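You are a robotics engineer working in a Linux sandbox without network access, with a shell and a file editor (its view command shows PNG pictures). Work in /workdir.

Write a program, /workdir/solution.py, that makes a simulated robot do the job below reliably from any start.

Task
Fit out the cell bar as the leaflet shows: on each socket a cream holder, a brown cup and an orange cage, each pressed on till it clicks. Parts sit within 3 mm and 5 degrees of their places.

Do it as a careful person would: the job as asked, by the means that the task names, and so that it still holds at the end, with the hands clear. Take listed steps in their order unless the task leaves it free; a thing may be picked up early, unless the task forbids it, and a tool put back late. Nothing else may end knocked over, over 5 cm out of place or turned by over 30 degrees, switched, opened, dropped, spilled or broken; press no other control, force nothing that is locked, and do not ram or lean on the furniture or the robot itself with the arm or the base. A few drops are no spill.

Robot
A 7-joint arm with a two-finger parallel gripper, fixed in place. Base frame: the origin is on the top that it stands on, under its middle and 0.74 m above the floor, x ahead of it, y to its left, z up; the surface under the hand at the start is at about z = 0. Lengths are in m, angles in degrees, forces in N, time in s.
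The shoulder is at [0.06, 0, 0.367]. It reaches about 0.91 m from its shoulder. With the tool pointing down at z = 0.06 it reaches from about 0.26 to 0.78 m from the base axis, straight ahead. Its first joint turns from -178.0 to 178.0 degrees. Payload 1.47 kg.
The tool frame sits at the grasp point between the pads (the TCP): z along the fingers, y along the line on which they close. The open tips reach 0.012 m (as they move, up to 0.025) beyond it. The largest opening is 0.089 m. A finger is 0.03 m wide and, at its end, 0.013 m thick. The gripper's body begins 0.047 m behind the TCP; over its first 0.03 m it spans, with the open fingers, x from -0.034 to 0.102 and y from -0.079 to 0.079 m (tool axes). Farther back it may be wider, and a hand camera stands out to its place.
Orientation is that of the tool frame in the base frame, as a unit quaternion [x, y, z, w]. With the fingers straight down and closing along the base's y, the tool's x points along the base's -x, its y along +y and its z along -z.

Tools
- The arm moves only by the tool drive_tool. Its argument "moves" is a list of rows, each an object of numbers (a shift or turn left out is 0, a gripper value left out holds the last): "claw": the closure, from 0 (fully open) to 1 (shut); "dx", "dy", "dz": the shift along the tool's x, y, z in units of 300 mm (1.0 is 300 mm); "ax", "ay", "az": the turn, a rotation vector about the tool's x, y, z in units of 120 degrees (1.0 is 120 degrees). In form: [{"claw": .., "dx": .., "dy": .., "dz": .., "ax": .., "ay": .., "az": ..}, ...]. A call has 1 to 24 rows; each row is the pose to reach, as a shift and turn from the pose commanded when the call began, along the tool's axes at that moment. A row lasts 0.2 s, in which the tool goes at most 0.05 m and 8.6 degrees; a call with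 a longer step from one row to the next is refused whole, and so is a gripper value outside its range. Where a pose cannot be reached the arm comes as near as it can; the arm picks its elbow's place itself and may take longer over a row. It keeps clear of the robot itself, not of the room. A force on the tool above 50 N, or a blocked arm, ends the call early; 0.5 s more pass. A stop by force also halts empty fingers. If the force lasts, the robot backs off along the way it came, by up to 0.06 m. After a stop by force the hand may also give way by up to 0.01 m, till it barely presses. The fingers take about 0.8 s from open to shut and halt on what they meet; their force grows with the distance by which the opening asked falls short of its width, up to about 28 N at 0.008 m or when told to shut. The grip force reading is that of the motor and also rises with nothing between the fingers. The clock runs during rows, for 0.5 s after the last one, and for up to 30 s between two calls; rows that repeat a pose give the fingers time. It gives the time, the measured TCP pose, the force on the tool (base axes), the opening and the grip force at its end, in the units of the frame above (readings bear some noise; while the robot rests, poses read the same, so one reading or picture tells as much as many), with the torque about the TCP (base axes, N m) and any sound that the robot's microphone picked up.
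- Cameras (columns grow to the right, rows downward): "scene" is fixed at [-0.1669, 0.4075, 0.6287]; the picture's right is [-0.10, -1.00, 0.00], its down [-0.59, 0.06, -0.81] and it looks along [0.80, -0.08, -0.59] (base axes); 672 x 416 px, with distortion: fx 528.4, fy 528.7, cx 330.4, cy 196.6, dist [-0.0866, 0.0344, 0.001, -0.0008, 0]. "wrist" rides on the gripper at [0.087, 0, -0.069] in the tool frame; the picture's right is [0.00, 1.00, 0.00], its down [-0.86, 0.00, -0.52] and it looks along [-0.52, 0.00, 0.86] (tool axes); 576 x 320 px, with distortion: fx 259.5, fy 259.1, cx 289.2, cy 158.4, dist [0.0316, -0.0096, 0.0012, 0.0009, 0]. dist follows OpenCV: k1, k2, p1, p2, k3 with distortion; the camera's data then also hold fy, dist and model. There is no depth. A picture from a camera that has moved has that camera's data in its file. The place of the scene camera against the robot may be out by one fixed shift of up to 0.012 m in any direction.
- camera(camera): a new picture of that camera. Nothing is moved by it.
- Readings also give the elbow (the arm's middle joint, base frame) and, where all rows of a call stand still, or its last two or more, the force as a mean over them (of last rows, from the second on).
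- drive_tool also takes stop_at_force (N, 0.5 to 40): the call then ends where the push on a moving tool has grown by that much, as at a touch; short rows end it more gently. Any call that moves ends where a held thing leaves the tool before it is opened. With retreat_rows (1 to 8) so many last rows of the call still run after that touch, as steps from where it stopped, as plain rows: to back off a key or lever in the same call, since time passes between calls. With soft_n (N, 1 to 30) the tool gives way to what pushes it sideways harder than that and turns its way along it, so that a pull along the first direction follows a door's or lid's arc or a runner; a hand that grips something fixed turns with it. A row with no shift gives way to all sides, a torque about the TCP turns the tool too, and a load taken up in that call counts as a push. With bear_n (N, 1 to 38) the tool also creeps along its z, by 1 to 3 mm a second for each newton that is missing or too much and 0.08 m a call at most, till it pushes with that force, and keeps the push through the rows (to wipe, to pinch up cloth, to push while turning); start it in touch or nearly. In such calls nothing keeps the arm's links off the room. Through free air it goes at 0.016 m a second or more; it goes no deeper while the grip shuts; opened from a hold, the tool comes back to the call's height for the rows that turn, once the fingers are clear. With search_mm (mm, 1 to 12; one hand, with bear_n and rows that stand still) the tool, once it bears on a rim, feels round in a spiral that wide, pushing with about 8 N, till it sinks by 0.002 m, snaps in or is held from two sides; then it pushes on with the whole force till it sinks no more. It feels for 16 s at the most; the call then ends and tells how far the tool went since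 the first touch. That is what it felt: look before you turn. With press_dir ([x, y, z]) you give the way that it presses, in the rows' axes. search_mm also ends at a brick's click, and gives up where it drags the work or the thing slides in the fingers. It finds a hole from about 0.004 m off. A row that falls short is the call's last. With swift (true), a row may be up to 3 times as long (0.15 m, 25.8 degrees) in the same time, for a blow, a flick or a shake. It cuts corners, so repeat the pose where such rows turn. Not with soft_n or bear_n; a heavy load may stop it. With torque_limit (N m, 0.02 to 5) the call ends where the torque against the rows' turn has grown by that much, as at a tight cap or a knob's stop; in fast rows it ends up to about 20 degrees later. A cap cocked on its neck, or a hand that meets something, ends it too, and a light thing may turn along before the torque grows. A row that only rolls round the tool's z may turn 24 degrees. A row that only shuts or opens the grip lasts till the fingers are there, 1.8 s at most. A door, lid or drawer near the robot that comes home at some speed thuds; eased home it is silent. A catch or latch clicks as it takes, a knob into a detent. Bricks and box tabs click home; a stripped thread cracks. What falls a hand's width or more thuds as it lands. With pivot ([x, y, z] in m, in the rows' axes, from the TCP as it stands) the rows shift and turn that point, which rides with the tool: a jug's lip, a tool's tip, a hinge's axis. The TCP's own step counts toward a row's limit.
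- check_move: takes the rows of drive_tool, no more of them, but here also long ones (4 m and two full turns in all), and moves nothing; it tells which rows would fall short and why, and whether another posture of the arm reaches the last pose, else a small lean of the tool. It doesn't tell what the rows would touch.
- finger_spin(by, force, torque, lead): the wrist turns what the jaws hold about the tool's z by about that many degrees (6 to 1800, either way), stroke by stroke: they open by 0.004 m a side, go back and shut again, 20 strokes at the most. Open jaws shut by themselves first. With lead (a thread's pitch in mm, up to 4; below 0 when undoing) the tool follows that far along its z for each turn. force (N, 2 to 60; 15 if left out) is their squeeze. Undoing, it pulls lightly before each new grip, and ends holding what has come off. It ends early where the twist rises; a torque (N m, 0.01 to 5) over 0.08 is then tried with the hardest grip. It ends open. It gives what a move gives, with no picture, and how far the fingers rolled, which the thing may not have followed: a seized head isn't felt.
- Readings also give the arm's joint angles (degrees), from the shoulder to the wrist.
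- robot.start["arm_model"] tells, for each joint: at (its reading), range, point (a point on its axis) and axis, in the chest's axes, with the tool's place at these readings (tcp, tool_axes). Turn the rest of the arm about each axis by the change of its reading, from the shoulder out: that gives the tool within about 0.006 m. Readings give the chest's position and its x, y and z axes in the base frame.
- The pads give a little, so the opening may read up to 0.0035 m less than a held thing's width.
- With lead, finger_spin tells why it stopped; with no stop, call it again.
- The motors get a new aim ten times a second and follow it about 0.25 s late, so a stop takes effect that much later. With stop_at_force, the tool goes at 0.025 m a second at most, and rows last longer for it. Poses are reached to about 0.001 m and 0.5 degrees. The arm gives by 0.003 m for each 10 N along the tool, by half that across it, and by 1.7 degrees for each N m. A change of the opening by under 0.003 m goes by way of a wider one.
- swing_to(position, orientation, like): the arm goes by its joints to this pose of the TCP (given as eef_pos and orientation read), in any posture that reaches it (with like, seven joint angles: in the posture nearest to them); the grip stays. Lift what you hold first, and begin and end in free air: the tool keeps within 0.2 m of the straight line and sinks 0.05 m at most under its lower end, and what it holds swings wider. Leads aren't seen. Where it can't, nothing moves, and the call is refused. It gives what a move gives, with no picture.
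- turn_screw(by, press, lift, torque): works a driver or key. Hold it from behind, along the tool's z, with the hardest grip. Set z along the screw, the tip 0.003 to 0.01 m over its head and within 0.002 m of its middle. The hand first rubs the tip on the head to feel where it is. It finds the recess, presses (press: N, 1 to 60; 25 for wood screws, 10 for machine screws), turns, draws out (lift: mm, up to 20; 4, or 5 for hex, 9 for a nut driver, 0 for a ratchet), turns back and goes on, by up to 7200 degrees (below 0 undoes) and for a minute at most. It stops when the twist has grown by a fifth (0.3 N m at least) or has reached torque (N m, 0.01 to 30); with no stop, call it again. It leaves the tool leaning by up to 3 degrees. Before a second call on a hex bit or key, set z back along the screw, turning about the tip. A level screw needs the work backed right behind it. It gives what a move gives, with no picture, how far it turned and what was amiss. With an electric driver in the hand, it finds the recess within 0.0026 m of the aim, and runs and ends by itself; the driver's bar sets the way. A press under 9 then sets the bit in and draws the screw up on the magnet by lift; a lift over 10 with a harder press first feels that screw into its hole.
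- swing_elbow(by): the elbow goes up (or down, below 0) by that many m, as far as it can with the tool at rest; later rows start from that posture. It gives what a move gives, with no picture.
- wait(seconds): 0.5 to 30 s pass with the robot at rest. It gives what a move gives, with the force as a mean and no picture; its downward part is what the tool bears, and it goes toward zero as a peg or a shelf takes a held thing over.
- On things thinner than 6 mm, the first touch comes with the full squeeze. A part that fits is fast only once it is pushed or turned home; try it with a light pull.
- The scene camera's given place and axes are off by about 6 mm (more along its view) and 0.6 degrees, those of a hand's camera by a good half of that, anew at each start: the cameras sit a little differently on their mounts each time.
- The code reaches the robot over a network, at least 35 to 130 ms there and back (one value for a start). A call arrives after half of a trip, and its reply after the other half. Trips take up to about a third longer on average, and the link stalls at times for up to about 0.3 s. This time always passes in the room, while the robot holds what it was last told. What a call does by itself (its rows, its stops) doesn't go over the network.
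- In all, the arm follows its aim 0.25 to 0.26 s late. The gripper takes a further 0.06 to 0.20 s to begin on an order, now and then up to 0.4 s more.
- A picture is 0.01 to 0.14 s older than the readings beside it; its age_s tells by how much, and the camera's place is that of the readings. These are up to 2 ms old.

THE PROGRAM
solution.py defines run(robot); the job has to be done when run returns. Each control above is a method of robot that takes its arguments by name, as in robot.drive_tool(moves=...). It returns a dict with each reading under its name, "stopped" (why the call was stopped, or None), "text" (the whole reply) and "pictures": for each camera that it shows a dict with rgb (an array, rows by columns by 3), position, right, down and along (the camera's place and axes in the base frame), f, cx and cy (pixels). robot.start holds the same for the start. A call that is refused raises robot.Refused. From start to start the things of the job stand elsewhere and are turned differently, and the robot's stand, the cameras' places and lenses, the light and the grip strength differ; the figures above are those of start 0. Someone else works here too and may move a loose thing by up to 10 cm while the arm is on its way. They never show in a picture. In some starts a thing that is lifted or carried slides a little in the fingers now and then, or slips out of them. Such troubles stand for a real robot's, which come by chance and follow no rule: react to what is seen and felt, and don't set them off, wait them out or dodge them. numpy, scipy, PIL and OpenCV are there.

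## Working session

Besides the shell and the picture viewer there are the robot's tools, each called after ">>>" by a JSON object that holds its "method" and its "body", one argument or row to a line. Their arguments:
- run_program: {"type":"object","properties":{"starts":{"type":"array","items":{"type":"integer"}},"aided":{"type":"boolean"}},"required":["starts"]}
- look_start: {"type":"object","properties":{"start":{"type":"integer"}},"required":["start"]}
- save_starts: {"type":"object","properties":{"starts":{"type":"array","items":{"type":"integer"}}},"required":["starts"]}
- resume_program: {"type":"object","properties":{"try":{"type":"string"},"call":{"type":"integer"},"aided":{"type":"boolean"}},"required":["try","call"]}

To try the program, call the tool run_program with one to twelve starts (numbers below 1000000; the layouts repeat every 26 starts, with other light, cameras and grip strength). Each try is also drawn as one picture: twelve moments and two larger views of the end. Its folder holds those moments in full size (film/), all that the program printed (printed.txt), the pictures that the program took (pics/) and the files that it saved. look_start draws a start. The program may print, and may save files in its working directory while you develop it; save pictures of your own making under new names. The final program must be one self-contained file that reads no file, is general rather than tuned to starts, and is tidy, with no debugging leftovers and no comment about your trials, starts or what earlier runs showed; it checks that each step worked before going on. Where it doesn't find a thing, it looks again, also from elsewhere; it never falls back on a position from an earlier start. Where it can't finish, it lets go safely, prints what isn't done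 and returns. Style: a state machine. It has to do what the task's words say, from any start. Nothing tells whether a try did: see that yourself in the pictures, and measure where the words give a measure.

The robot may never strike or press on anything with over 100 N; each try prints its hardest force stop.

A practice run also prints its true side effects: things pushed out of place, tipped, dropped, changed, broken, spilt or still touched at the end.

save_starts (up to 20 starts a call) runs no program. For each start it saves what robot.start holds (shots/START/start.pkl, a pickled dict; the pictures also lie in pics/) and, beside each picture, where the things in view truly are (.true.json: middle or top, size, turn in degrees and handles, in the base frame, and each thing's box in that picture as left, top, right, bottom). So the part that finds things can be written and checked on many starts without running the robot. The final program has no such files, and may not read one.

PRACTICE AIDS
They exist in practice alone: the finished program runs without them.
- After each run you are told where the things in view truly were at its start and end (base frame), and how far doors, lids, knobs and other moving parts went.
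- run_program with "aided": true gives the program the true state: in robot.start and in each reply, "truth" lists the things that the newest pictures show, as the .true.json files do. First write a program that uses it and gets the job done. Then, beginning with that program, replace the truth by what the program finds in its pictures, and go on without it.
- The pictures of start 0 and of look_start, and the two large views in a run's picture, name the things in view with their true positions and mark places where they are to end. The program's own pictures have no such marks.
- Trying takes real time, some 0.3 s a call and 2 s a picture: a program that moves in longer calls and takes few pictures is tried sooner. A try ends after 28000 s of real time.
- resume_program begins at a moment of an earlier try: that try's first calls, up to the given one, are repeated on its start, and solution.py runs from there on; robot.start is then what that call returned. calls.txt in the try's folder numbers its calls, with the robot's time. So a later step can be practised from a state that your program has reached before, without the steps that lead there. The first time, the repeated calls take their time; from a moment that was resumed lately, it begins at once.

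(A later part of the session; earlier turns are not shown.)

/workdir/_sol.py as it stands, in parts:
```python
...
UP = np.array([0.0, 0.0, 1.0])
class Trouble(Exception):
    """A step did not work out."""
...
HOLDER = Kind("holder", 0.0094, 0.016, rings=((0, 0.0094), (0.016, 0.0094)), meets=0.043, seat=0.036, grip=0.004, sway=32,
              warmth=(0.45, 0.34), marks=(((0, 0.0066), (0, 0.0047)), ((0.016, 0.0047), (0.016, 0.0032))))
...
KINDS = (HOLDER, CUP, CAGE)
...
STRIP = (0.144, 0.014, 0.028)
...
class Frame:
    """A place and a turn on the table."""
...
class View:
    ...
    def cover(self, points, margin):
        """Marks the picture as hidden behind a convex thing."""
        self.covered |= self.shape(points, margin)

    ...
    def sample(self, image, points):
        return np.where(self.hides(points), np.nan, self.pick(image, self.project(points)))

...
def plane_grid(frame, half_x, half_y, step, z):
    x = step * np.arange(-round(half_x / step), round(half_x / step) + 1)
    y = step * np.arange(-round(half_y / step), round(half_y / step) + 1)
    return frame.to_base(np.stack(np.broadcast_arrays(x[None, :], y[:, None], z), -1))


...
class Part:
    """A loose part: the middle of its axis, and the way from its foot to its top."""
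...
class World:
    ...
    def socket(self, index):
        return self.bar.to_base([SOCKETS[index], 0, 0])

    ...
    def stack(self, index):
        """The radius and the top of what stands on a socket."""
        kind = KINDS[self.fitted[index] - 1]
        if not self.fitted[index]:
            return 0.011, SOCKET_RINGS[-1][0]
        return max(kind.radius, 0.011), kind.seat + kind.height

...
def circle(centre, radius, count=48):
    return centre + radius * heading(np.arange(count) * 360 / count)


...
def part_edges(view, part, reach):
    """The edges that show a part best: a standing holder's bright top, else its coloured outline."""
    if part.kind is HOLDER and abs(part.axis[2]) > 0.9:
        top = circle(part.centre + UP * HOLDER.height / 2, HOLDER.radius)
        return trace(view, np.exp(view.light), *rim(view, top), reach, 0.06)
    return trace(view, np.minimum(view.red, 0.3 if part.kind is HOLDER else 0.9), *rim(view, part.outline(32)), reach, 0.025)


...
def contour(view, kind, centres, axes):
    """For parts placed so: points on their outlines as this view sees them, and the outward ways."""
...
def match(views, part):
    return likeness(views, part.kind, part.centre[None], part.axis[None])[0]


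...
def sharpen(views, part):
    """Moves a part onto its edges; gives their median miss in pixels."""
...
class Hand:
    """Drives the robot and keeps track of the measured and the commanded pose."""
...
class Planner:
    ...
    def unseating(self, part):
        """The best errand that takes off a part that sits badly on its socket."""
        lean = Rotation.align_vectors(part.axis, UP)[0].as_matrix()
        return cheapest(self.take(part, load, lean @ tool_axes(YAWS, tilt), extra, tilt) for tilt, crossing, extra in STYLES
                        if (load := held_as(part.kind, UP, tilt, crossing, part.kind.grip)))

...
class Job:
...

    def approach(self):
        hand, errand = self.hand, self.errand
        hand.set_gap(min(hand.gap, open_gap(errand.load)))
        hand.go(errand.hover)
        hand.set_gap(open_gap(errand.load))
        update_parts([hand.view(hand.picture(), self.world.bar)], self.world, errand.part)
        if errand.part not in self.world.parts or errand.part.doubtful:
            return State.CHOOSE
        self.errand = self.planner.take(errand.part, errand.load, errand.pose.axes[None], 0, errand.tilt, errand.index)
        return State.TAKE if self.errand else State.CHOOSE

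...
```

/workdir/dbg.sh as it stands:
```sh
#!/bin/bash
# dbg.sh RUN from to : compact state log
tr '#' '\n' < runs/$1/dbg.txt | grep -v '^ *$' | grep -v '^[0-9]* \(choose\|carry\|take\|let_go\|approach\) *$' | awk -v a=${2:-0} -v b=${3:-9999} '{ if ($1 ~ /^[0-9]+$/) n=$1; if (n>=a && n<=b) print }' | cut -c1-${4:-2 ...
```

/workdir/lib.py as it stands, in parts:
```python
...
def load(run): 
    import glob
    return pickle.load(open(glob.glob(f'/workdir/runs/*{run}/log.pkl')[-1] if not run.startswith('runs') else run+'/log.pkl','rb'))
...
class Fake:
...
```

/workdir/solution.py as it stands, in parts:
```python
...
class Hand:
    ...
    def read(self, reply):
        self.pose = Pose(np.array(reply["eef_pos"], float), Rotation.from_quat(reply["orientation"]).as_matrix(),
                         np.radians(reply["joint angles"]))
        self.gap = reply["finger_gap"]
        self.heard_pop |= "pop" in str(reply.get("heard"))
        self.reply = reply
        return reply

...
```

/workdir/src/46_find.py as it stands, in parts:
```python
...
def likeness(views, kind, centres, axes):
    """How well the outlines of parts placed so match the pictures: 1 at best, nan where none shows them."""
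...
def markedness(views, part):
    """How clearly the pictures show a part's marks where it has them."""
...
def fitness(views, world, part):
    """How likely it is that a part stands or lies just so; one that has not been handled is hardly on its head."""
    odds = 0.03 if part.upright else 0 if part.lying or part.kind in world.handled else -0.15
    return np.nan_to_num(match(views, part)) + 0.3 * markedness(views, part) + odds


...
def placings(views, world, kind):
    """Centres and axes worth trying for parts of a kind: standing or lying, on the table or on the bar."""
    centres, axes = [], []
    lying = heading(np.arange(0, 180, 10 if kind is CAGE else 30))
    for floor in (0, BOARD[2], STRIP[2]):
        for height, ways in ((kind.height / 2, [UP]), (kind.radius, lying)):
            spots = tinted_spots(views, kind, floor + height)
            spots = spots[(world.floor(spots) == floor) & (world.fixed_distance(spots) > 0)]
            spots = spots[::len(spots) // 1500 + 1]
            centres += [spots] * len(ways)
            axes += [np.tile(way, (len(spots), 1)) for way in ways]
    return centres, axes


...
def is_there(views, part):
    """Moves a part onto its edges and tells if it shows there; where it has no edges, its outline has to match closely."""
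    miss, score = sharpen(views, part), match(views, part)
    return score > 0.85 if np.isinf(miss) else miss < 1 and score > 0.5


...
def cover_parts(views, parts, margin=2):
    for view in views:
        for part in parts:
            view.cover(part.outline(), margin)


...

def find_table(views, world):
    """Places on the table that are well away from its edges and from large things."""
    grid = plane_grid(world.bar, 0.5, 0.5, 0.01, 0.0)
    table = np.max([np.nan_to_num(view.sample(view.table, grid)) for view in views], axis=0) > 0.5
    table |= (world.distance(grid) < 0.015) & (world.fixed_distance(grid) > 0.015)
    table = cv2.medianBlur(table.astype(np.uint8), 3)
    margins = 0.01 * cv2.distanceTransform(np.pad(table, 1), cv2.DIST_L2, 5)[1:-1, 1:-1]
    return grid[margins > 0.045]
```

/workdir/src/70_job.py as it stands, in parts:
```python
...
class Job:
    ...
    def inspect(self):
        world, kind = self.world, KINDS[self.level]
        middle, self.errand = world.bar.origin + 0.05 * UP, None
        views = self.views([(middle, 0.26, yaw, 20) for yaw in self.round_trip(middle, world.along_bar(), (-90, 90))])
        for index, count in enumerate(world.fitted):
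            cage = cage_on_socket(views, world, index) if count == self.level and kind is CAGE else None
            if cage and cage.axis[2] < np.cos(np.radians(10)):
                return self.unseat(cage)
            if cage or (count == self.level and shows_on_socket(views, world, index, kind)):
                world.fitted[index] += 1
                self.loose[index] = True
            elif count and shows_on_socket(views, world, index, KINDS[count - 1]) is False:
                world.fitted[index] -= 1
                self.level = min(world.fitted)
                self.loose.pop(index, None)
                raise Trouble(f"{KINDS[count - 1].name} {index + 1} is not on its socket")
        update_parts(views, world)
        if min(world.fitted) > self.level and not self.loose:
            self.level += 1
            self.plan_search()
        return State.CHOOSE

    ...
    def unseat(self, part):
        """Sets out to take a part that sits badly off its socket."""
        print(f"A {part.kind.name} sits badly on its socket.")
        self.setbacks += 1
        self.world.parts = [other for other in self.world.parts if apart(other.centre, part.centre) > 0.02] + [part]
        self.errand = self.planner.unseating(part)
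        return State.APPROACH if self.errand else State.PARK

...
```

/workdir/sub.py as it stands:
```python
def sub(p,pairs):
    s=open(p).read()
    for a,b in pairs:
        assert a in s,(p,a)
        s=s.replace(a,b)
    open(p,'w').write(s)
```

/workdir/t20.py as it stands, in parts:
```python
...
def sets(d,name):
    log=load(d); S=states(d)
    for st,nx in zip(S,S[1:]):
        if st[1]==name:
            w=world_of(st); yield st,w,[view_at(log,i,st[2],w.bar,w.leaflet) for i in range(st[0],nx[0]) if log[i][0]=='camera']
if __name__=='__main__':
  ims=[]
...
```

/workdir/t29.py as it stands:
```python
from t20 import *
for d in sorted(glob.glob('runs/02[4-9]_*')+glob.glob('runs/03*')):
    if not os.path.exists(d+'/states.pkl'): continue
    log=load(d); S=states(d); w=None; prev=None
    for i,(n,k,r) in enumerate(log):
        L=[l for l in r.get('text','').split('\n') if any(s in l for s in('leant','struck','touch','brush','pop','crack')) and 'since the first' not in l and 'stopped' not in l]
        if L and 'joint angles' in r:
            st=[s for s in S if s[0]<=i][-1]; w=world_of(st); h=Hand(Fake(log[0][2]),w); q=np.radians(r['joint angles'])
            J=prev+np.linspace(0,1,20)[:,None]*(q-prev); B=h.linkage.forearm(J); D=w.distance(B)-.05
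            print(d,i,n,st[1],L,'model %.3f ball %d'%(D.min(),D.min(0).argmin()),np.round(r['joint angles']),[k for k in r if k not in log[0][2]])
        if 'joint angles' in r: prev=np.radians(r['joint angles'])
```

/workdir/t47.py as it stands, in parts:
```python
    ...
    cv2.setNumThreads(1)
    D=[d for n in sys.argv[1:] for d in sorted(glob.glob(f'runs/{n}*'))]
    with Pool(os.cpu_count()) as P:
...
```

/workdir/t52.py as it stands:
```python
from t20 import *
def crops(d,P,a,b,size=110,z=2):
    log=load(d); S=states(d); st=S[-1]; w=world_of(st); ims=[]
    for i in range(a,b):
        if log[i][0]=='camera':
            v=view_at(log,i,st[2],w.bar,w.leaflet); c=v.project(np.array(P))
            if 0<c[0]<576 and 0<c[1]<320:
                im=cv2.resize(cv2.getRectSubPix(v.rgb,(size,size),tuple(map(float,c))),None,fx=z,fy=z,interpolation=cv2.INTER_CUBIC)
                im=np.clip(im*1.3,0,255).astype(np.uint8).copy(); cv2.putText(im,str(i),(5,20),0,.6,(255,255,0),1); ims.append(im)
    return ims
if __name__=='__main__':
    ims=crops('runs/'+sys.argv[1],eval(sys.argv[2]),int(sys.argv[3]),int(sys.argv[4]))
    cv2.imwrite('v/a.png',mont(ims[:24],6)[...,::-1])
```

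>>> {"method": "run_program", "body": {
  "starts": [1,4,5,8,12,15,21]
}}

```text
start 1: the program ran to its end; ended at 695 s after 387 calls; force stops 0; side effects: none; picture: runs/036_start1/film.png
truly, at the start (base frame, m): cup holder middle [0.727, 0.408, 0.008], turned -29.0 degrees; cell cup middle [0.504, 0.346, 0.008], turned -90.0 degrees; queen cage middle [0.575, 0.421, 0.034], turned -47.0 degrees; cup holder middle [0.712, 0.223, 0.008], turned -45.0 degrees; cell cup middle [0.694, 0.358, 0.008], turned -71.0 degrees; queen cage middle [0.477, 0.176, 0.034], turned -67.0 degrees; cup holder middle [0.536, 0.195, 0.008], turned 75.0 degrees; cell cup middle [0.552, 0.362, 0.008], turned 153.0 degrees; queen cage middle [0.776, 0.253, 0.034], turned 101.0 degrees; cup holder middle [0.625, 0.203, 0.008], turned -37.0 degrees; cell cup middle [0.514, 0.379, 0.008], turned 39.0 degrees; queen cage middle [0.347, 0.165, 0.034], turned 172.0 degrees; cell cup middle [0.418, 0.39, 0.008], turned 80.0 degrees; queen cage middle [0.358, 0.409, 0.034], turned -47.0 degrees; cell bar leaflet middle [0.401, -0.032, 0.133], turned -166.0 degrees
truly, at the end (base frame, m): queen cage middle [0.54, 0.275, 0.065], turned -48.0 degrees; queen cage middle [0.49, 0.275, 0.065], turned -56.0 degrees; queen cage middle [0.59, 0.275, 0.065], turned 112.0 degrees; queen cage middle [0.39, 0.275, 0.065], turned -178.0 degrees; queen cage middle [0.44, 0.275, 0.065], turned -17.0 degrees; cell bar leaflet middle [0.401, -0.032, 0.133], turned -166.0 degrees
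!! faults {(0, 4): 'fly', (1, 4): 'above', (2, 1): 'lift'}
!! drop fly holder
CARRY: the holder has slipped: the fingers are 0.0 mm apart
!! drop above cup [0.59  0.275 0.091]
CARRY: the cup has slipped: the fingers are 0.3 mm apart
!! drop lift cage [0.575 0.422 0.149]
CARRY: the cage has slipped: the fingers are 0.0 mm apart
All five holders, cups and cages are on.
real 673 s cpu 56 s

start 4: the program ran to its end; ended at 635 s after 366 calls; force stops 0; side effects: none; picture: runs/036_start4/film.png
truly, at the start (base frame, m): cup holder middle [0.734, 0.254, 0.008], turned 170.0 degrees; cell cup middle [0.681, 0.326, 0.008], turned 153.0 degrees; queen cage middle [0.649, 0.369, 0.034], turned -97.0 degrees; cup holder middle [0.323, 0.211, 0.008], turned 130.0 degrees; cell cup middle [0.578, 0.113, 0.008], turned -76.0 degrees; queen cage middle [0.249, 0.183, 0.034], turned 63.0 degrees; cup holder middle [0.66, 0.162, 0.008], turned 159.0 degrees; cell cup middle [0.603, 0.349, 0.008], turned 171.0 degrees; queen cage middle [0.43, 0.186, 0.034], turned -122.0 degrees; cup holder middle [0.428, 0.36, 0.008], turned -105.0 degrees; cell cup middle [0.446, 0.109, 0.008], turned 80.0 degrees; queen cage middle [0.518, 0.19, 0.034], turned 94.0 degrees; cup holder middle [0.319, 0.365, 0.008], turned 5.0 degrees; cell cup middle [0.474, 0.204, 0.008], turned 75.0 degrees; queen cage middle [0.566, 0.182, 0.034], turned 162.0 degrees; cell bar leaflet middle [0.552, -0.064, 0.133], turned -171.0 degrees
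truly, at the end (base frame, m): queen cage middle [0.44, 0.275, 0.065], turned -38.0 degrees; queen cage middle [0.59, 0.275, 0.065], turned 63.0 degrees; queen cage middle [0.39, 0.275, 0.065], turned -111.0 degrees; queen cage middle [0.49, 0.275, 0.065], turned 104.0 degrees; queen cage middle [0.54, 0.275, 0.065], turned 168.0 degrees; cell bar leaflet middle [0.552, -0.064, 0.133], turned -171.0 degrees
!! faults {(0, 0): 'fly', (1, 0): 'lift', (2, 3): 'above'}
!! drop fly holder
CARRY: the holder has slipped: the fingers are 0.0 mm apart
!! drop lift cup [0.447 0.109 0.091]
CARRY: the cup has slipped: the fingers are 0.0 mm apart
!! drop above cage [0.542 0.274 0.149]
CARRY: the cage has slipped: the fingers are 0.0 mm apart
All five holders, cups and cages are on.
real 631 s cpu 51 s

start 5: the program ran to its end; ended at 663 s after 363 calls; force stops 0; side effects: none; picture: runs/036_start5/film.png
truly, at the start (base frame, m): cup holder middle [0.253, 0.145, 0.008], turned 28.0 degrees; cell cup middle [0.566, 0.137, 0.008], turned 17.0 degrees; queen cage middle [0.167, -0.045, 0.034], turned 30.0 degrees; cup holder middle [0.447, -0.06, 0.008], turned -159.0 degrees; cell cup middle [0.527, 0.199, 0.008], turned -176.0 degrees; queen cage middle [0.374, 0.001, 0.034], turned 87.0 degrees; cup holder middle [0.441, 0.157, 0.008], turned -178.0 degrees; cell cup middle [0.617, -0.003, 0.008], turned 119.0 degrees; queen cage middle [0.307, -0.026, 0.034], turned -47.0 degrees; cup holder middle [0.48, -0.002, 0.008], turned -146.0 degrees; cell cup middle [0.551, 0.003, 0.008], turned 103.0 degrees; queen cage middle [0.174, 0.016, 0.034], turned 78.0 degrees; cup holder middle [0.449, 0.208, 0.008], turned 68.0 degrees; cell cup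 middle [0.38, 0.142, 0.008], turned -152.0 degrees; queen cage middle [0.307, 0.143, 0.034], turned -80.0 degrees; cell bar leaflet middle [0.392, -0.248, 0.133], turned 170.0 degrees
truly, at the end (base frame, m): queen cage middle [0.49, 0.075, 0.065], turned 40.0 degrees; queen cage middle [0.34, 0.075, 0.065], turned 87.0 degrees; queen cage middle [0.39, 0.075, 0.065], turned -22.0 degrees; queen cage middle [0.44, 0.075, 0.065], turned 88.0 degrees; queen cage middle [0.29, 0.075, 0.065], turned -168.0 degrees; cell bar leaflet middle [0.392, -0.248, 0.133], turned 170.0 degrees
!! faults {(0, 2): 'fly', (1, 0): 'above', (2, 2): 'above'}
!! drop fly holder
CARRY: the holder has slipped: the fingers are 0.0 mm apart
!! drop above cup [0.289 0.075 0.091]
CARRY: the cup has slipped: the fingers are 0.0 mm apart
!! drop above cage [0.389 0.074 0.149]
CARRY: the cage has slipped: the fingers are 0.1 mm apart
All five holders, cups and cages are on.
real 670 s cpu 70 s

start 8: the program ran to its end; ended at 705 s after 421 calls; force stops 0; side effects: none; picture: runs/036_start8/film.png
truly, at the start (base frame, m): cup holder middle [0.368, 0.198, 0.008], turned 51.0 degrees; cell cup middle [0.386, 0.436, 0.008], turned 78.0 degrees; queen cage middle [0.617, 0.411, 0.034], turned -124.0 degrees; cup holder middle [0.324, 0.2, 0.008], turned -53.0 degrees; cell cup middle [0.215, 0.432, 0.008], turned 168.0 degrees; queen cage middle [0.303, 0.405, 0.034], turned 146.0 degrees; cup holder middle [0.466, 0.188, 0.008], turned 34.0 degrees; cell cup middle [0.587, 0.268, 0.008], turned 26.0 degrees; queen cage middle [0.484, 0.356, 0.034], turned -66.0 degrees; cup holder middle [0.432, 0.108, 0.008], turned 123.0 degrees; cell cup middle [0.353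, 0.369, 0.008], turned -122.0 degrees; queen cage middle [0.317, 0.112, 0.034], turned -17.0 degrees; cup holder middle [0.264, 0.205, 0.008], turned 33.0 degrees; cell cup middle [0.492, 0.088, 0.008], turned 91.0 degrees; queen cage middle [0.548, 0.132, 0.034], turned 59.0 degrees; cell bar leaflet middle [0.397, -0.056, 0.133], turned 176.0 degrees
truly, at the end (base frame, m): queen cage middle [0.34, 0.275, 0.065], turned -74.0 degrees; queen cage middle [0.29, 0.275, 0.065], turned 136.0 degrees; queen cage middle [0.44, 0.275, 0.065], turned -56.0 degrees; queen cage middle [0.49, 0.275, 0.065], turned -7.0 degrees; queen cage middle [0.39, 0.275, 0.065], turned 129.0 degrees; cell bar leaflet middle [0.397, -0.056, 0.133], turned 176.0 degrees
!! faults {(0, 2): 'fly', (1, 1): 'above', (2, 2): 'lift'}
!! drop fly holder
CARRY: the holder has slipped: the fingers are 0.1 mm apart
TAKE: the fingers closed to 0.0 mm, but not on a loose cup
!! drop above cup [0.339 0.277 0.091]
CARRY: the cup has slipped: the fingers are 0.0 mm apart
!! drop lift cage [0.547 0.133 0.149]
CARRY: the cage has slipped: the fingers are 0.0 mm apart
All five holders, cups and cages are on.
real 741 s cpu 58 s

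start 12: the program ran to its end; ended at 308 s after 173 calls; force stops 0; side effects: none; picture: runs/036_start12/film.png
truly, at the start (base frame, m): cup holder middle [0.219, 0.158, 0.008], turned 118.0 degrees; cell cup middle [0.593, 0.125, 0.008], turned 99.0 degrees; queen cage middle [0.374, -0.083, 0.034], turned -16.0 degrees; cup holder middle [0.384, 0.188, 0.008], turned 164.0 degrees; cell cup middle [0.31, 0.147, 0.008], turned -26.0 degrees; queen cage middle [0.438, 0.173, 0.034], turned -123.0 degrees; cup holder middle [0.328, 0.196, 0.008], turned -114.0 degrees; cell cup middle [0.683, 0.229, 0.008], turned -103.0 degrees; queen cage middle [0.721, 0.135, 0.034], turned -127.0 degrees; cup holder middle [0.478, -0.074, 0.008], turned -96.0 degrees; cell cup middle [0.546, 0.004, 0.008], turned -125.0 degrees; queen cage middle [0.202, 0.095, 0.034], turned -1.0 degrees; cup holder middle [0.537, 0.19, 0.008], turned 8.0 degrees; cell cup middle [0.498, 0.167, 0.008], turned 143.0 degrees; queen cage middle [0.326, -0.008, 0.034], turned 28.0 degrees
truly, at the end (base frame, m): cup holder middle [0.491, 0.074, 0.06], turned 116.0 degrees; cell cup middle [0.593, 0.125, 0.008], turned 99.0 degrees; queen cage middle [0.374, -0.083, 0.034], turned -16.0 degrees; cup holder middle [0.49, 0.075, 0.044], turned 145.0 degrees; cell cup middle [0.31, 0.147, 0.008], turned -26.0 degrees; queen cage middle [0.438, 0.173, 0.034], turned -123.0 degrees; cup holder middle [0.34, 0.075, 0.044], turned 96.0 degrees; cell cup middle [0.683, 0.229, 0.008], turned -103.0 degrees; queen cage middle [0.721, 0.135, 0.034], turned -127.0 degrees; cup holder middle [0.44, 0.075, 0.044], turned -76.0 degrees; cell cup middle [0.546, 0.004, 0.008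], turned -125.0 degrees; queen cage middle [0.202, 0.095, 0.034], turned -1.0 degrees; cup holder middle [0.39, 0.075, 0.044], turned -2.0 degrees; cell cup middle [0.498, 0.167, 0.008], turned 143.0 degrees; queen cage middle [0.326, -0.008, 0.034], turned 28.0 degrees
!! faults {(0, 4): 'fly', (1, 4): 'lift', (2, 3): 'fly'}
TAKE: the fingers closed to 0.0 mm, but not on a loose holder
!! drop fly holder
CARRY: the holder has slipped: the fingers are 0.2 mm apart
Not done: cup 1, cage 1, cup 2, cage 2, cup 3, cage 3, cup 4, cage 4, holder 5, cup 5, cage 5
real 367 s cpu 44 s

start 15: the program ran to its end; ended at 771 s after 439 calls; force stops 0; side effects: none; picture: runs/036_start15/film.png
truly, at the start (base frame, m): cup holder middle [0.416, -0.106, 0.008], turned 111.0 degrees; cell cup middle [0.437, 0.128, 0.008], turned -47.0 degrees; queen cage middle [0.498, 0.124, 0.034], turned 163.0 degrees; cup holder middle [0.291, 0.121, 0.008], turned 39.0 degrees; cell cup middle [0.383, 0.105, 0.008], turned 100.0 degrees; queen cage middle [0.362, -0.097, 0.034], turned -180.0 degrees; cup holder middle [0.239, 0.117, 0.008], turned 101.0 degrees; cell cup middle [0.255, -0.067, 0.008], turned -155.0 degrees; queen cage middle [0.309, 0.167, 0.034], turned -85.0 degrees; cup holder middle [0.552, 0.167, 0.008], turned 119.0 degrees; cell cup middle [0.306, 0.079, 0.008], turned -83.0 degrees; queen cage middle [0.207, -0.113, 0.034], turned 61.0 degrees; cup holder middle [0.576, 0.112, 0.008], turned -36.0 degrees; cell cup middle [0.205, 0.171, 0.008], turned -16.0 degrees; queen cage middle [0.169, -0.01, 0.034], turned -107.0 degrees
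truly, at the end (base frame, m): queen cage middle [0.29, 0.025, 0.065], turned -77.0 degrees; queen cage middle [0.39, 0.025, 0.065], turned -160.0 degrees; queen cage middle [0.34, 0.025, 0.065], turned -115.0 degrees; queen cage middle [0.49, 0.025, 0.065], turned 156.0 degrees; queen cage middle [0.44, 0.025, 0.065], turned -98.0 degrees; cell bar leaflet middle [0.384, -0.312, 0.133], turned 168.0 degrees
!! faults {(0, 2): 'lift', (1, 1): 'above', (2, 3): 'fly'}
!! drop lift holder [ 0.417 -0.107  0.091]
CARRY: the holder has slipped: the fingers are 0.0 mm apart
!! drop above cup [0.34  0.024 0.092]
CARRY: the cup has slipped: the fingers are 0.3 mm apart
!! drop fly cage
CARRY: the cage has slipped: the fingers are 0.0 mm apart
All five holders, cups and cages are on.
real 810 s cpu 65 s

start 21: the program ran to its end; ended at 932 s after 534 calls; force stops 0; side effects: none; picture: runs/036_start21/film.png
truly, at the start (base frame, m): cup holder middle [0.764, 0.27, 0.008], turned -140.0 degrees; cell cup middle [0.801, 0.37, 0.008], turned 21.0 degrees; queen cage middle [0.277, 0.157, 0.034], turned -43.0 degrees; cup holder middle [0.248, 0.346, 0.008], turned 43.0 degrees; cell cup middle [0.356, 0.36, 0.008], turned 116.0 degrees; queen cage middle [0.657, 0.127, 0.034], turned 19.0 degrees; cup holder middle [0.608, 0.407, 0.008], turned 74.0 degrees; cell cup middle [0.44, 0.423, 0.008], turned -64.0 degrees; queen cage middle [0.549, 0.409, 0.034], turned 13.0 degrees; cup holder middle [0.331, 0.183, 0.008], turned -94.0 degrees; cell cup middle [0.288, 0.363, 0.008], turned 128.0 degrees; queen cage middle [0.467, 0.218, 0.034], turned -148.0 degrees; cup holder middle [0.46, 0.366, 0.008], turned -44.0 degrees; cell cup middle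 [0.389, 0.385, 0.008], turned -88.0 degrees; queen cage middle [0.491, 0.138, 0.034], turned 155.0 degrees
truly, at the end (base frame, m): queen cage middle [0.54, 0.275, 0.065], turned -44.0 degrees; queen cage middle [0.49, 0.275, 0.065], turned 38.0 degrees; queen cage middle [0.39, 0.275, 0.065], turned 14.0 degrees; queen cage middle [0.59, 0.275, 0.065], turned -165.0 degrees; queen cage middle [0.44, 0.275, 0.065], turned -136.0 degrees; cell bar leaflet middle [0.545, -0.04, 0.133], turned 175.0 degrees
!! faults {(0, 3): 'fly', (1, 0): 'mid', (2, 1): 'lift'}
!! drop fly holder
CARRY: the holder has slipped: the fingers are 0.0 mm apart
!! drop mid cup [0.411 0.334 0.097]
CARRY: the cup has slipped: the fingers are 0.0 mm apart
!! drop lift cage [0.468 0.218 0.149]
CARRY: the cage has slipped: the fingers are 0.0 mm apart
All five holders, cups and cages are on.
real 940 s cpu 68 s
```

```bash
cd /workdir; ./dbg.sh 036_start12 90 200 | cut -c1-160 | head -20; python t29.py | grep '/03[56]'; python t52.py 036_start12 "[.491,.074,.05]" 100 135
```

```text
93 study +holder(0.238,0.081,0.008 up) -holder(0.239,0.081,0.008 up?) 
  holder(0.238,0.081,0.008 up) -> 4 tilt -20/-20 x 0.008 cost 8.5  
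!! drop fly holder
CARRY: the holder has slipped: the fingers are 0.2 mm apart
110 recover  
112 inspect  
117 search  
121 search +holder(0.520,0.153,0.009 ly-10?) 
125 study -holder(0.520,0.153,0.009 ly-10?) 
133 search  
137 search  
141 search  
145 search  
149 search  
153 search  
157 search  
161 search  
165 search  
169 search  
173 choose No holder is to be found.
```

View /workdir/v/a.png

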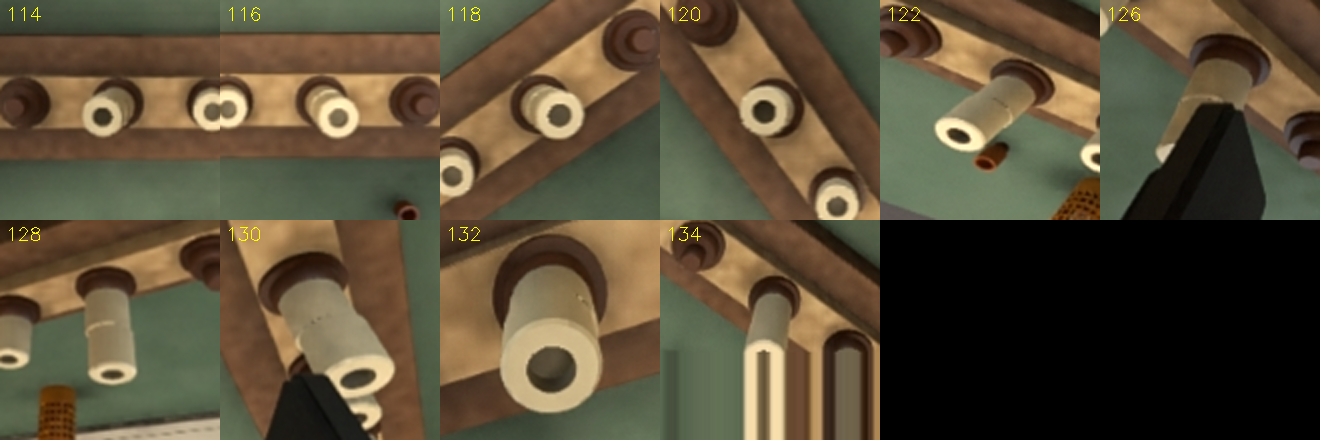

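```bash
cd /workdir; PYTHONPATH=. python - <<'E'
from sub import sub
sub('src/46_find.py',[
('''    """Centres and axes worth trying for parts of a kind: standing or lying, on the table or on the bar."""
    centres, axes = [], []
''','''    """Centres and axes worth trying for parts of a kind: on the table, on the bar, or on top of a fitted one."""
    centres = [plane_grid(Frame(world.socket(index), 0.0), 0.004, 0.004, 0.002, kind.seat + 1.5 * kind.height).reshape(-1, 3)
               for index, count in enumerate(world.fitted) if count > KINDS.index(kind)]
    axes = [np.tile(UP, (len(spots), 1)) for spots in centres]
''')])
E
cat > t53.py <<'E'
from t20 import *
from multiprocessing import Pool
def one(d):
    out=[]
    for name in ('inspect','search','study','approach'):
        for st,w,V in sets(d,name):
            if not V or not any(c>min(w.fitted) for c in w.fitted) : continue
            if name=='study': w.parts=[p for p in w.parts if not p.doubtful]
            for view in V:
                for index in range(5):
                    radius, top = w.stack(index)
                    view.cover(np.array([circle(w.socket(index) + z * UP, radius, 12) for z in (STRIP[2], top)]), 1)
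            cover_parts(V,w.parts)
            kind=KINDS[min(w.fitted)]
            for index,count in enumerate(w.fitted):
                if count>KINDS.index(kind):
                    c=plane_grid(Frame(w.socket(index), 0.0), 0.004, 0.004, 0.002, kind.seat + 1.5 * kind.height).reshape(-1, 3)
                    s=np.nan_to_num(likeness(V,kind,c,np.tile(UP,(len(c),1))))
                    if s.max()>.45:
                        p=Part(kind,c[s.argmax()]); out.append('%s %s %d %s sock%d %.2f %s'%(d[5:],name,st[0],kind.name,index,s.max(),is_there(V,p)))
    return out
if __name__=='__main__':
    cv2.setNumThreads(1)
    D=[d for n in sys.argv[1:] for d in sorted(glob.glob(f'runs/{n}*'))]
    with Pool(2) as P:
        for o in P.imap(one,D):
            for l in o[:8]: print(l,flush=True)
E
OMP_NUM_THREADS=1 timeout 560 python t53.py 036 035 026 2>&1 | grep -v Warn | head -50
```

```text
036_start12 study 125 holder sock3 0.95 False
```

```bash
cd /workdir; cat > t54.py <<'E'
from t20 import *
d='runs/036_start12'
for name in ('inspect','search','study'):
  for st,w,V in sets(d,name):
    if not V or not 110<st[0]<160: continue
    for view in V:
        for index in range(5):
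            radius, top = w.stack(index)
            view.cover(np.array([circle(w.socket(index) + z * UP, radius, 12) for z in (STRIP[2], top)]), 1)
    p=Part(HOLDER,np.array([.491,.074,.06]))
    hid=[]
    for v in V:
        pts,ways=contour(v,HOLDER,p.centre[None],p.axis[None]); hid.append(round(float(np.isnan(v.sample(v.red,pts-.002*ways)).mean()),2))
    print(name,st[0],[round(float(match([v],p)),2) for v in V],hid,[len(part_edges(v,p,4).points) for v in V],sharpen(V,p),p.centre,match(V,p))
E
python t54.py 2>&1 | grep -v Warn
```

```text
inspect 112 [nan, nan] [0.94, 0.83] [0, 0] inf [0.491 0.074 0.06 ] nan
search 117 [nan, nan] [0.89, 1.0] [0, 0] inf [0.491 0.074 0.06 ] nan
search 121 [nan, nan] [0.5, 1.0] [36, 0] 0.15651753310621408 [0.4906 0.072  0.06  ] nan
search 133 [nan, nan] [1.0, 0.61] [0, 25] 0.05685751954606241 [0.4919 0.0733 0.06  ] nan
search 137 [nan, nan] [0.83, 0.56] [8, 21] 0.07354755852395808 [0.4916 0.0742 0.06  ] nan
search 141 [nan, nan] [1.0, 0.83] [0, 1] inf [0.491 0.074 0.06 ] nan
search 145 [nan, nan] [1.0, 1.0] [0, 0] inf [0.491 0.074 0.06 ] nan
search 149 [nan, nan] [1.0, 1.0] [0, 0] inf [0.491 0.074 0.06 ] nan
search 153 [nan, nan] [1.0, 1.0] [0, 0] inf [0.491 0.074 0.06 ] nan
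search 157 [nan, nan] [1.0, 1.0] [0, 0] inf [0.491 0.074 0.06 ] nan
study 125 [nan, nan, nan, nan] [1.0, 0.39, 0.72, 0.61] [0, 48, 14, 24] 0.09588052709853802 [0.4913 0.0737 0.06  ] nan
```

```bash
cd /workdir; PYTHONPATH=. python - <<'E'
from sub import sub
sub('src/46_find.py',[
('''    """Centres and axes worth trying for parts of a kind: on the table, on the bar, or on top of a fitted one."""
    centres = [plane_grid(Frame(world.socket(index), 0.0), 0.004, 0.004, 0.002, kind.seat + 1.5 * kind.height).reshape(-1, 3)
               for index, count in enumerate(world.fitted) if count > KINDS.index(kind)]
    axes = [np.tile(UP, (len(spots), 1)) for spots in centres]
''','''    """Centres and axes worth trying for parts of a kind: standing or lying, on the table or on the bar."""
    centres, axes = [], []
''')])
E
cat > t53.py <<'E'
from t20 import *
from multiprocessing import Pool
def one(d):
    out=[]
    for st,w,V in sets(d,'inspect'):
        if not V: continue
        kind=KINDS[max(w.fitted)-1]
        for index,count in enumerate(w.fitted):
            if count==max(w.fitted) and count:
                c=plane_grid(Frame(w.socket(index), 0.0), 0.004, 0.004, 0.002, kind.seat + 1.5 * kind.height).reshape(-1, 3)
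                s=np.nan_to_num(likeness(V,kind,c,np.tile(UP,(len(c),1))))
                p=Part(kind,c[s.argmax()]); m=sharpen(V,p); q=Part(kind,w.socket(index)+UP*(kind.seat+kind.height/2)); m0=sharpen(V,q)
                out.append((kind.name,d[5:],st[0],index,round(float(s.max()),2),round(m,2),round(float(match(V,p)),2),round(m0,2),round(float(match(V,q)),2),round(float(markedness(V,p)),2),round(float(markedness(V,q)),2)))
    return out
if __name__=='__main__':
    cv2.setNumThreads(1)
    D=[d for n in sys.argv[1:] for d in sorted(glob.glob(f'runs/{n}*'))]
    with Pool(2) as P: R=sum(P.map(one,D),[])
    pickle.dump(R,open('/tmp/top.pkl','wb'))
    for k in KINDS:
        r=[x for x in R if x[0]==k.name]; print(k.name,len(r))
        for x in sorted(r,key=lambda x:-x[4])[:5]: print('  ',x)
        print('  by marks')
        for x in sorted(r,key=lambda x:x[10]-x[9])[:4]: print('  ',x)
E
OMP_NUM_THREADS=1 timeout 560 python t53.py 036 035 026 2>&1 | grep -v Warn | head -50
```

```text
holder 146
   ('holder', '036_start12', 112, 3, 0.85, 0.19, 0.85, 0.26, 0.56, 0.57, -0.06)
   ('holder', '036_start4', 114, 2, 0.83, 0.35, 0.65, 0.25, 0.96, 0.13, 0.52)
   ('holder', '026_start65', 97, 2, 0.83, 0.24, 0.74, 0.22, 0.96, 0.13, 0.43)
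   ('holder', '036_start1', 119, 3, 0.82, 0.19, 0.61, 0.21, 0.89, 0.17, 0.56)
   ('holder', '036_start21', 117, 2, 0.82, 0.16, 0.72, 0.16, 0.96, 0.22, 0.55)
  by marks
   ('holder', '036_start12', 112, 3, 0.85, 0.19, 0.85, 0.26, 0.56, 0.57, -0.06)
   ('holder', '036_start12', 88, 1, 0.76, 0.12, 0.64, 0.1, 0.97, 0.16, 0.42)
   ('holder', '036_start12', 112, 1, 0.77, 0.09, 0.65, 0.15, 0.97, 0.15, 0.41)
   ('holder', '036_start8', 60, 3, 0.78, 0.11, 0.66, 0.1, 0.97, 0.13, 0.39)
cup 109
   ('cup', '026_start60', 171, 1, 0.67, inf, 0.66, 0.23, 0.97, 0.34, 0.68)
   ('cup', '026_start69', 167, 1, 0.66, 0.49, 0.65, 0.32, 0.97, 0.36, 0.67)
   ('cup', '036_start5', 262, 3, 0.65, 0.15, 0.5, 0.22, 0.93, 0.25, 0.68)
   ('cup', '026_start64', 202, 3, 0.65, inf, 0.64, 0.13, 0.96, 0.3, 0.68)
   ('cup', '036_start1', 196, 3, 0.64, inf, 0.6, 0.31, 0.87, 0.16, 0.66)
  by marks
   ('cup', '026_start64', 202, 0, 0.39, 0.21, 0.35, 0.29, 0.59, 0.29, 0.48)
   ('cup', '036_start1', 196, 0, 0.38, 0.3, 0.38, 0.28, 0.68, 0.28, 0.48)
   ('cup', '036_start21', 326, 1, 0.36, 0.24, 0.35, 0.28, 0.36, 0.33, 0.53)
   ('cup', '035_start17', 246, 0, 0.35, 0.17, 0.32, 0.21, 0.61, 0.28, 0.49)
cage 103
   ('cage', '036_start5', 358, 2, 0.3, inf, 0.3, 0.38, 0.97, 0.0, 0.0)
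   ('cage', '026_start60', 300, 1, 0.3, inf, 0.25, 0.3, 0.92, 0.0, 0.0)
   ('cage', '026_start65', 260, 2, 0.3, inf, 0.3, 0.36, 0.96, 0.0, 0.0)
   ('cage', '026_start70', 282, 2, 0.3, inf, 0.3, 0.29, 0.94, 0.0, 0.0)
   ('cage', '026_start73', 281, 2, 0.3, inf, 0.3, 0.25, 0.96, 0.0, 0.0)
  by marks
   ('cage', '036_start1', 310, 0, 0.17, inf, 0.17, 0.45, 0.95, 0.0, 0.0)
   ('cage', '036_start1', 382, 0, 0.16, inf, 0.16, 0.55, 0.93, 0.0, 0.0)
   ('cage', '036_start1', 382, 1, 0.16, inf, 0.16, 0.32, 0.96, 0.0, 0.0)
   ('cage', '036_start1', 382, 2, 0.29, inf, 0.29, 0.3, 0.95, 0.0, 0.0)
```

```bash
cd /workdir; PYTHONPATH=. python - <<'E'
from sub import sub
sub('src/46_find.py',[
('''def find_table(views, world):''','''def perched(views, world, index):
    """A loose part that has landed on top of a fitted one of its kind; or None."""
    kind = KINDS[world.fitted[index] - 1]
    fitted, loose = (Part(kind, world.socket(index) + UP * (kind.seat + share * kind.height), doubtful=False, studied=True)
                     for share in (0.5, 1.5))
    return loose if is_there(views, loose) and fitness(views, world, loose) > max(fitness(views, world, fitted), 0.8) else None


def find_table(views, world):''')])
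sub('src/70_job.py',[
('''                raise Trouble(f"{KINDS[count - 1].name} {index + 1} is not on its socket")
        update_parts''','''                raise Trouble(f"{KINDS[count - 1].name} {index + 1} is not on its socket")
            elif count > self.level == min(world.fitted) and (part := perched(views, world, index)):
                return self.unseat(part)
        update_parts''')])
E
cat > t53.py <<'E'
from t20 import *
from multiprocessing import Pool
def one(d):
    out=[]; n=0
    for st,w,V in sets(d,'inspect'):
        for index,count in enumerate(w.fitted):
            if V and count>min(w.fitted):
                n+=1; p=perched(V,w,index)
                if p:
                    log=load(d); h=Hand(Fake(log[0][2]),w); w.parts.append(p); e=Planner(h,w).unseating(p)
                    out.append((d,st[0],index,p.kind.name,p.centre,e and e.cost))
    return n,out
if __name__=='__main__':
    cv2.setNumThreads(1)
    D=[d for n in sys.argv[1:] for d in sorted(glob.glob(f'runs/{n}*'))]
    with Pool(2) as P: R=P.map(one,D)
    print(sum(r[0] for r in R),sum((r[1] for r in R),[]))
E
OMP_NUM_THREADS=1 timeout 560 python t53.py 036 033 032 031 030 029 026 2>&1 | grep -v Warn | head -50
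```

```text
351 [('runs/036_start12', 112, 3, 'holder', array([0.4913, 0.0737, 0.06  ]), np.float64(2.6797476496295283)), ('runs/031_start16', 35, 0, 'holder', array([ 0.2435, -0.0772,  0.06  ]), np.float64(5.572629667991647))]
```

```bash
cd /workdir; ./dbg.sh 031_start16 20 60 | cut -c1-160; PYTHONPATH=. python - <<'E'
from sub import sub
sub('src/70_job.py',[
('''            elif count > self.level == min(world.fitted) and (part := perched(views, world, index)):''',
'''            elif count > self.level and index not in self.loose and (part := perched(views, world, index)):''')])
E
```

```text
27 press 
!! pop holder
miss [0.1 0.8 9.1]  
35 inspect  
40 push_home  
  holder(0.270,-0.152,0.008 up) -> 1 tilt -10/-10 x 0.004 cost 2.3  
56 press miss [ 0.3  0.8 -0.3]  
  holder(0.543,-0.086,0.008 up) -> 2 tilt 0/0 x 0.000 cost 0.4  
```

```bash
cd /workdir; cat src/*.py exp/rec.py > solution.py; python -c "import ast;ast.parse(open('solution.py').read())"
```

```text
(no output)
```

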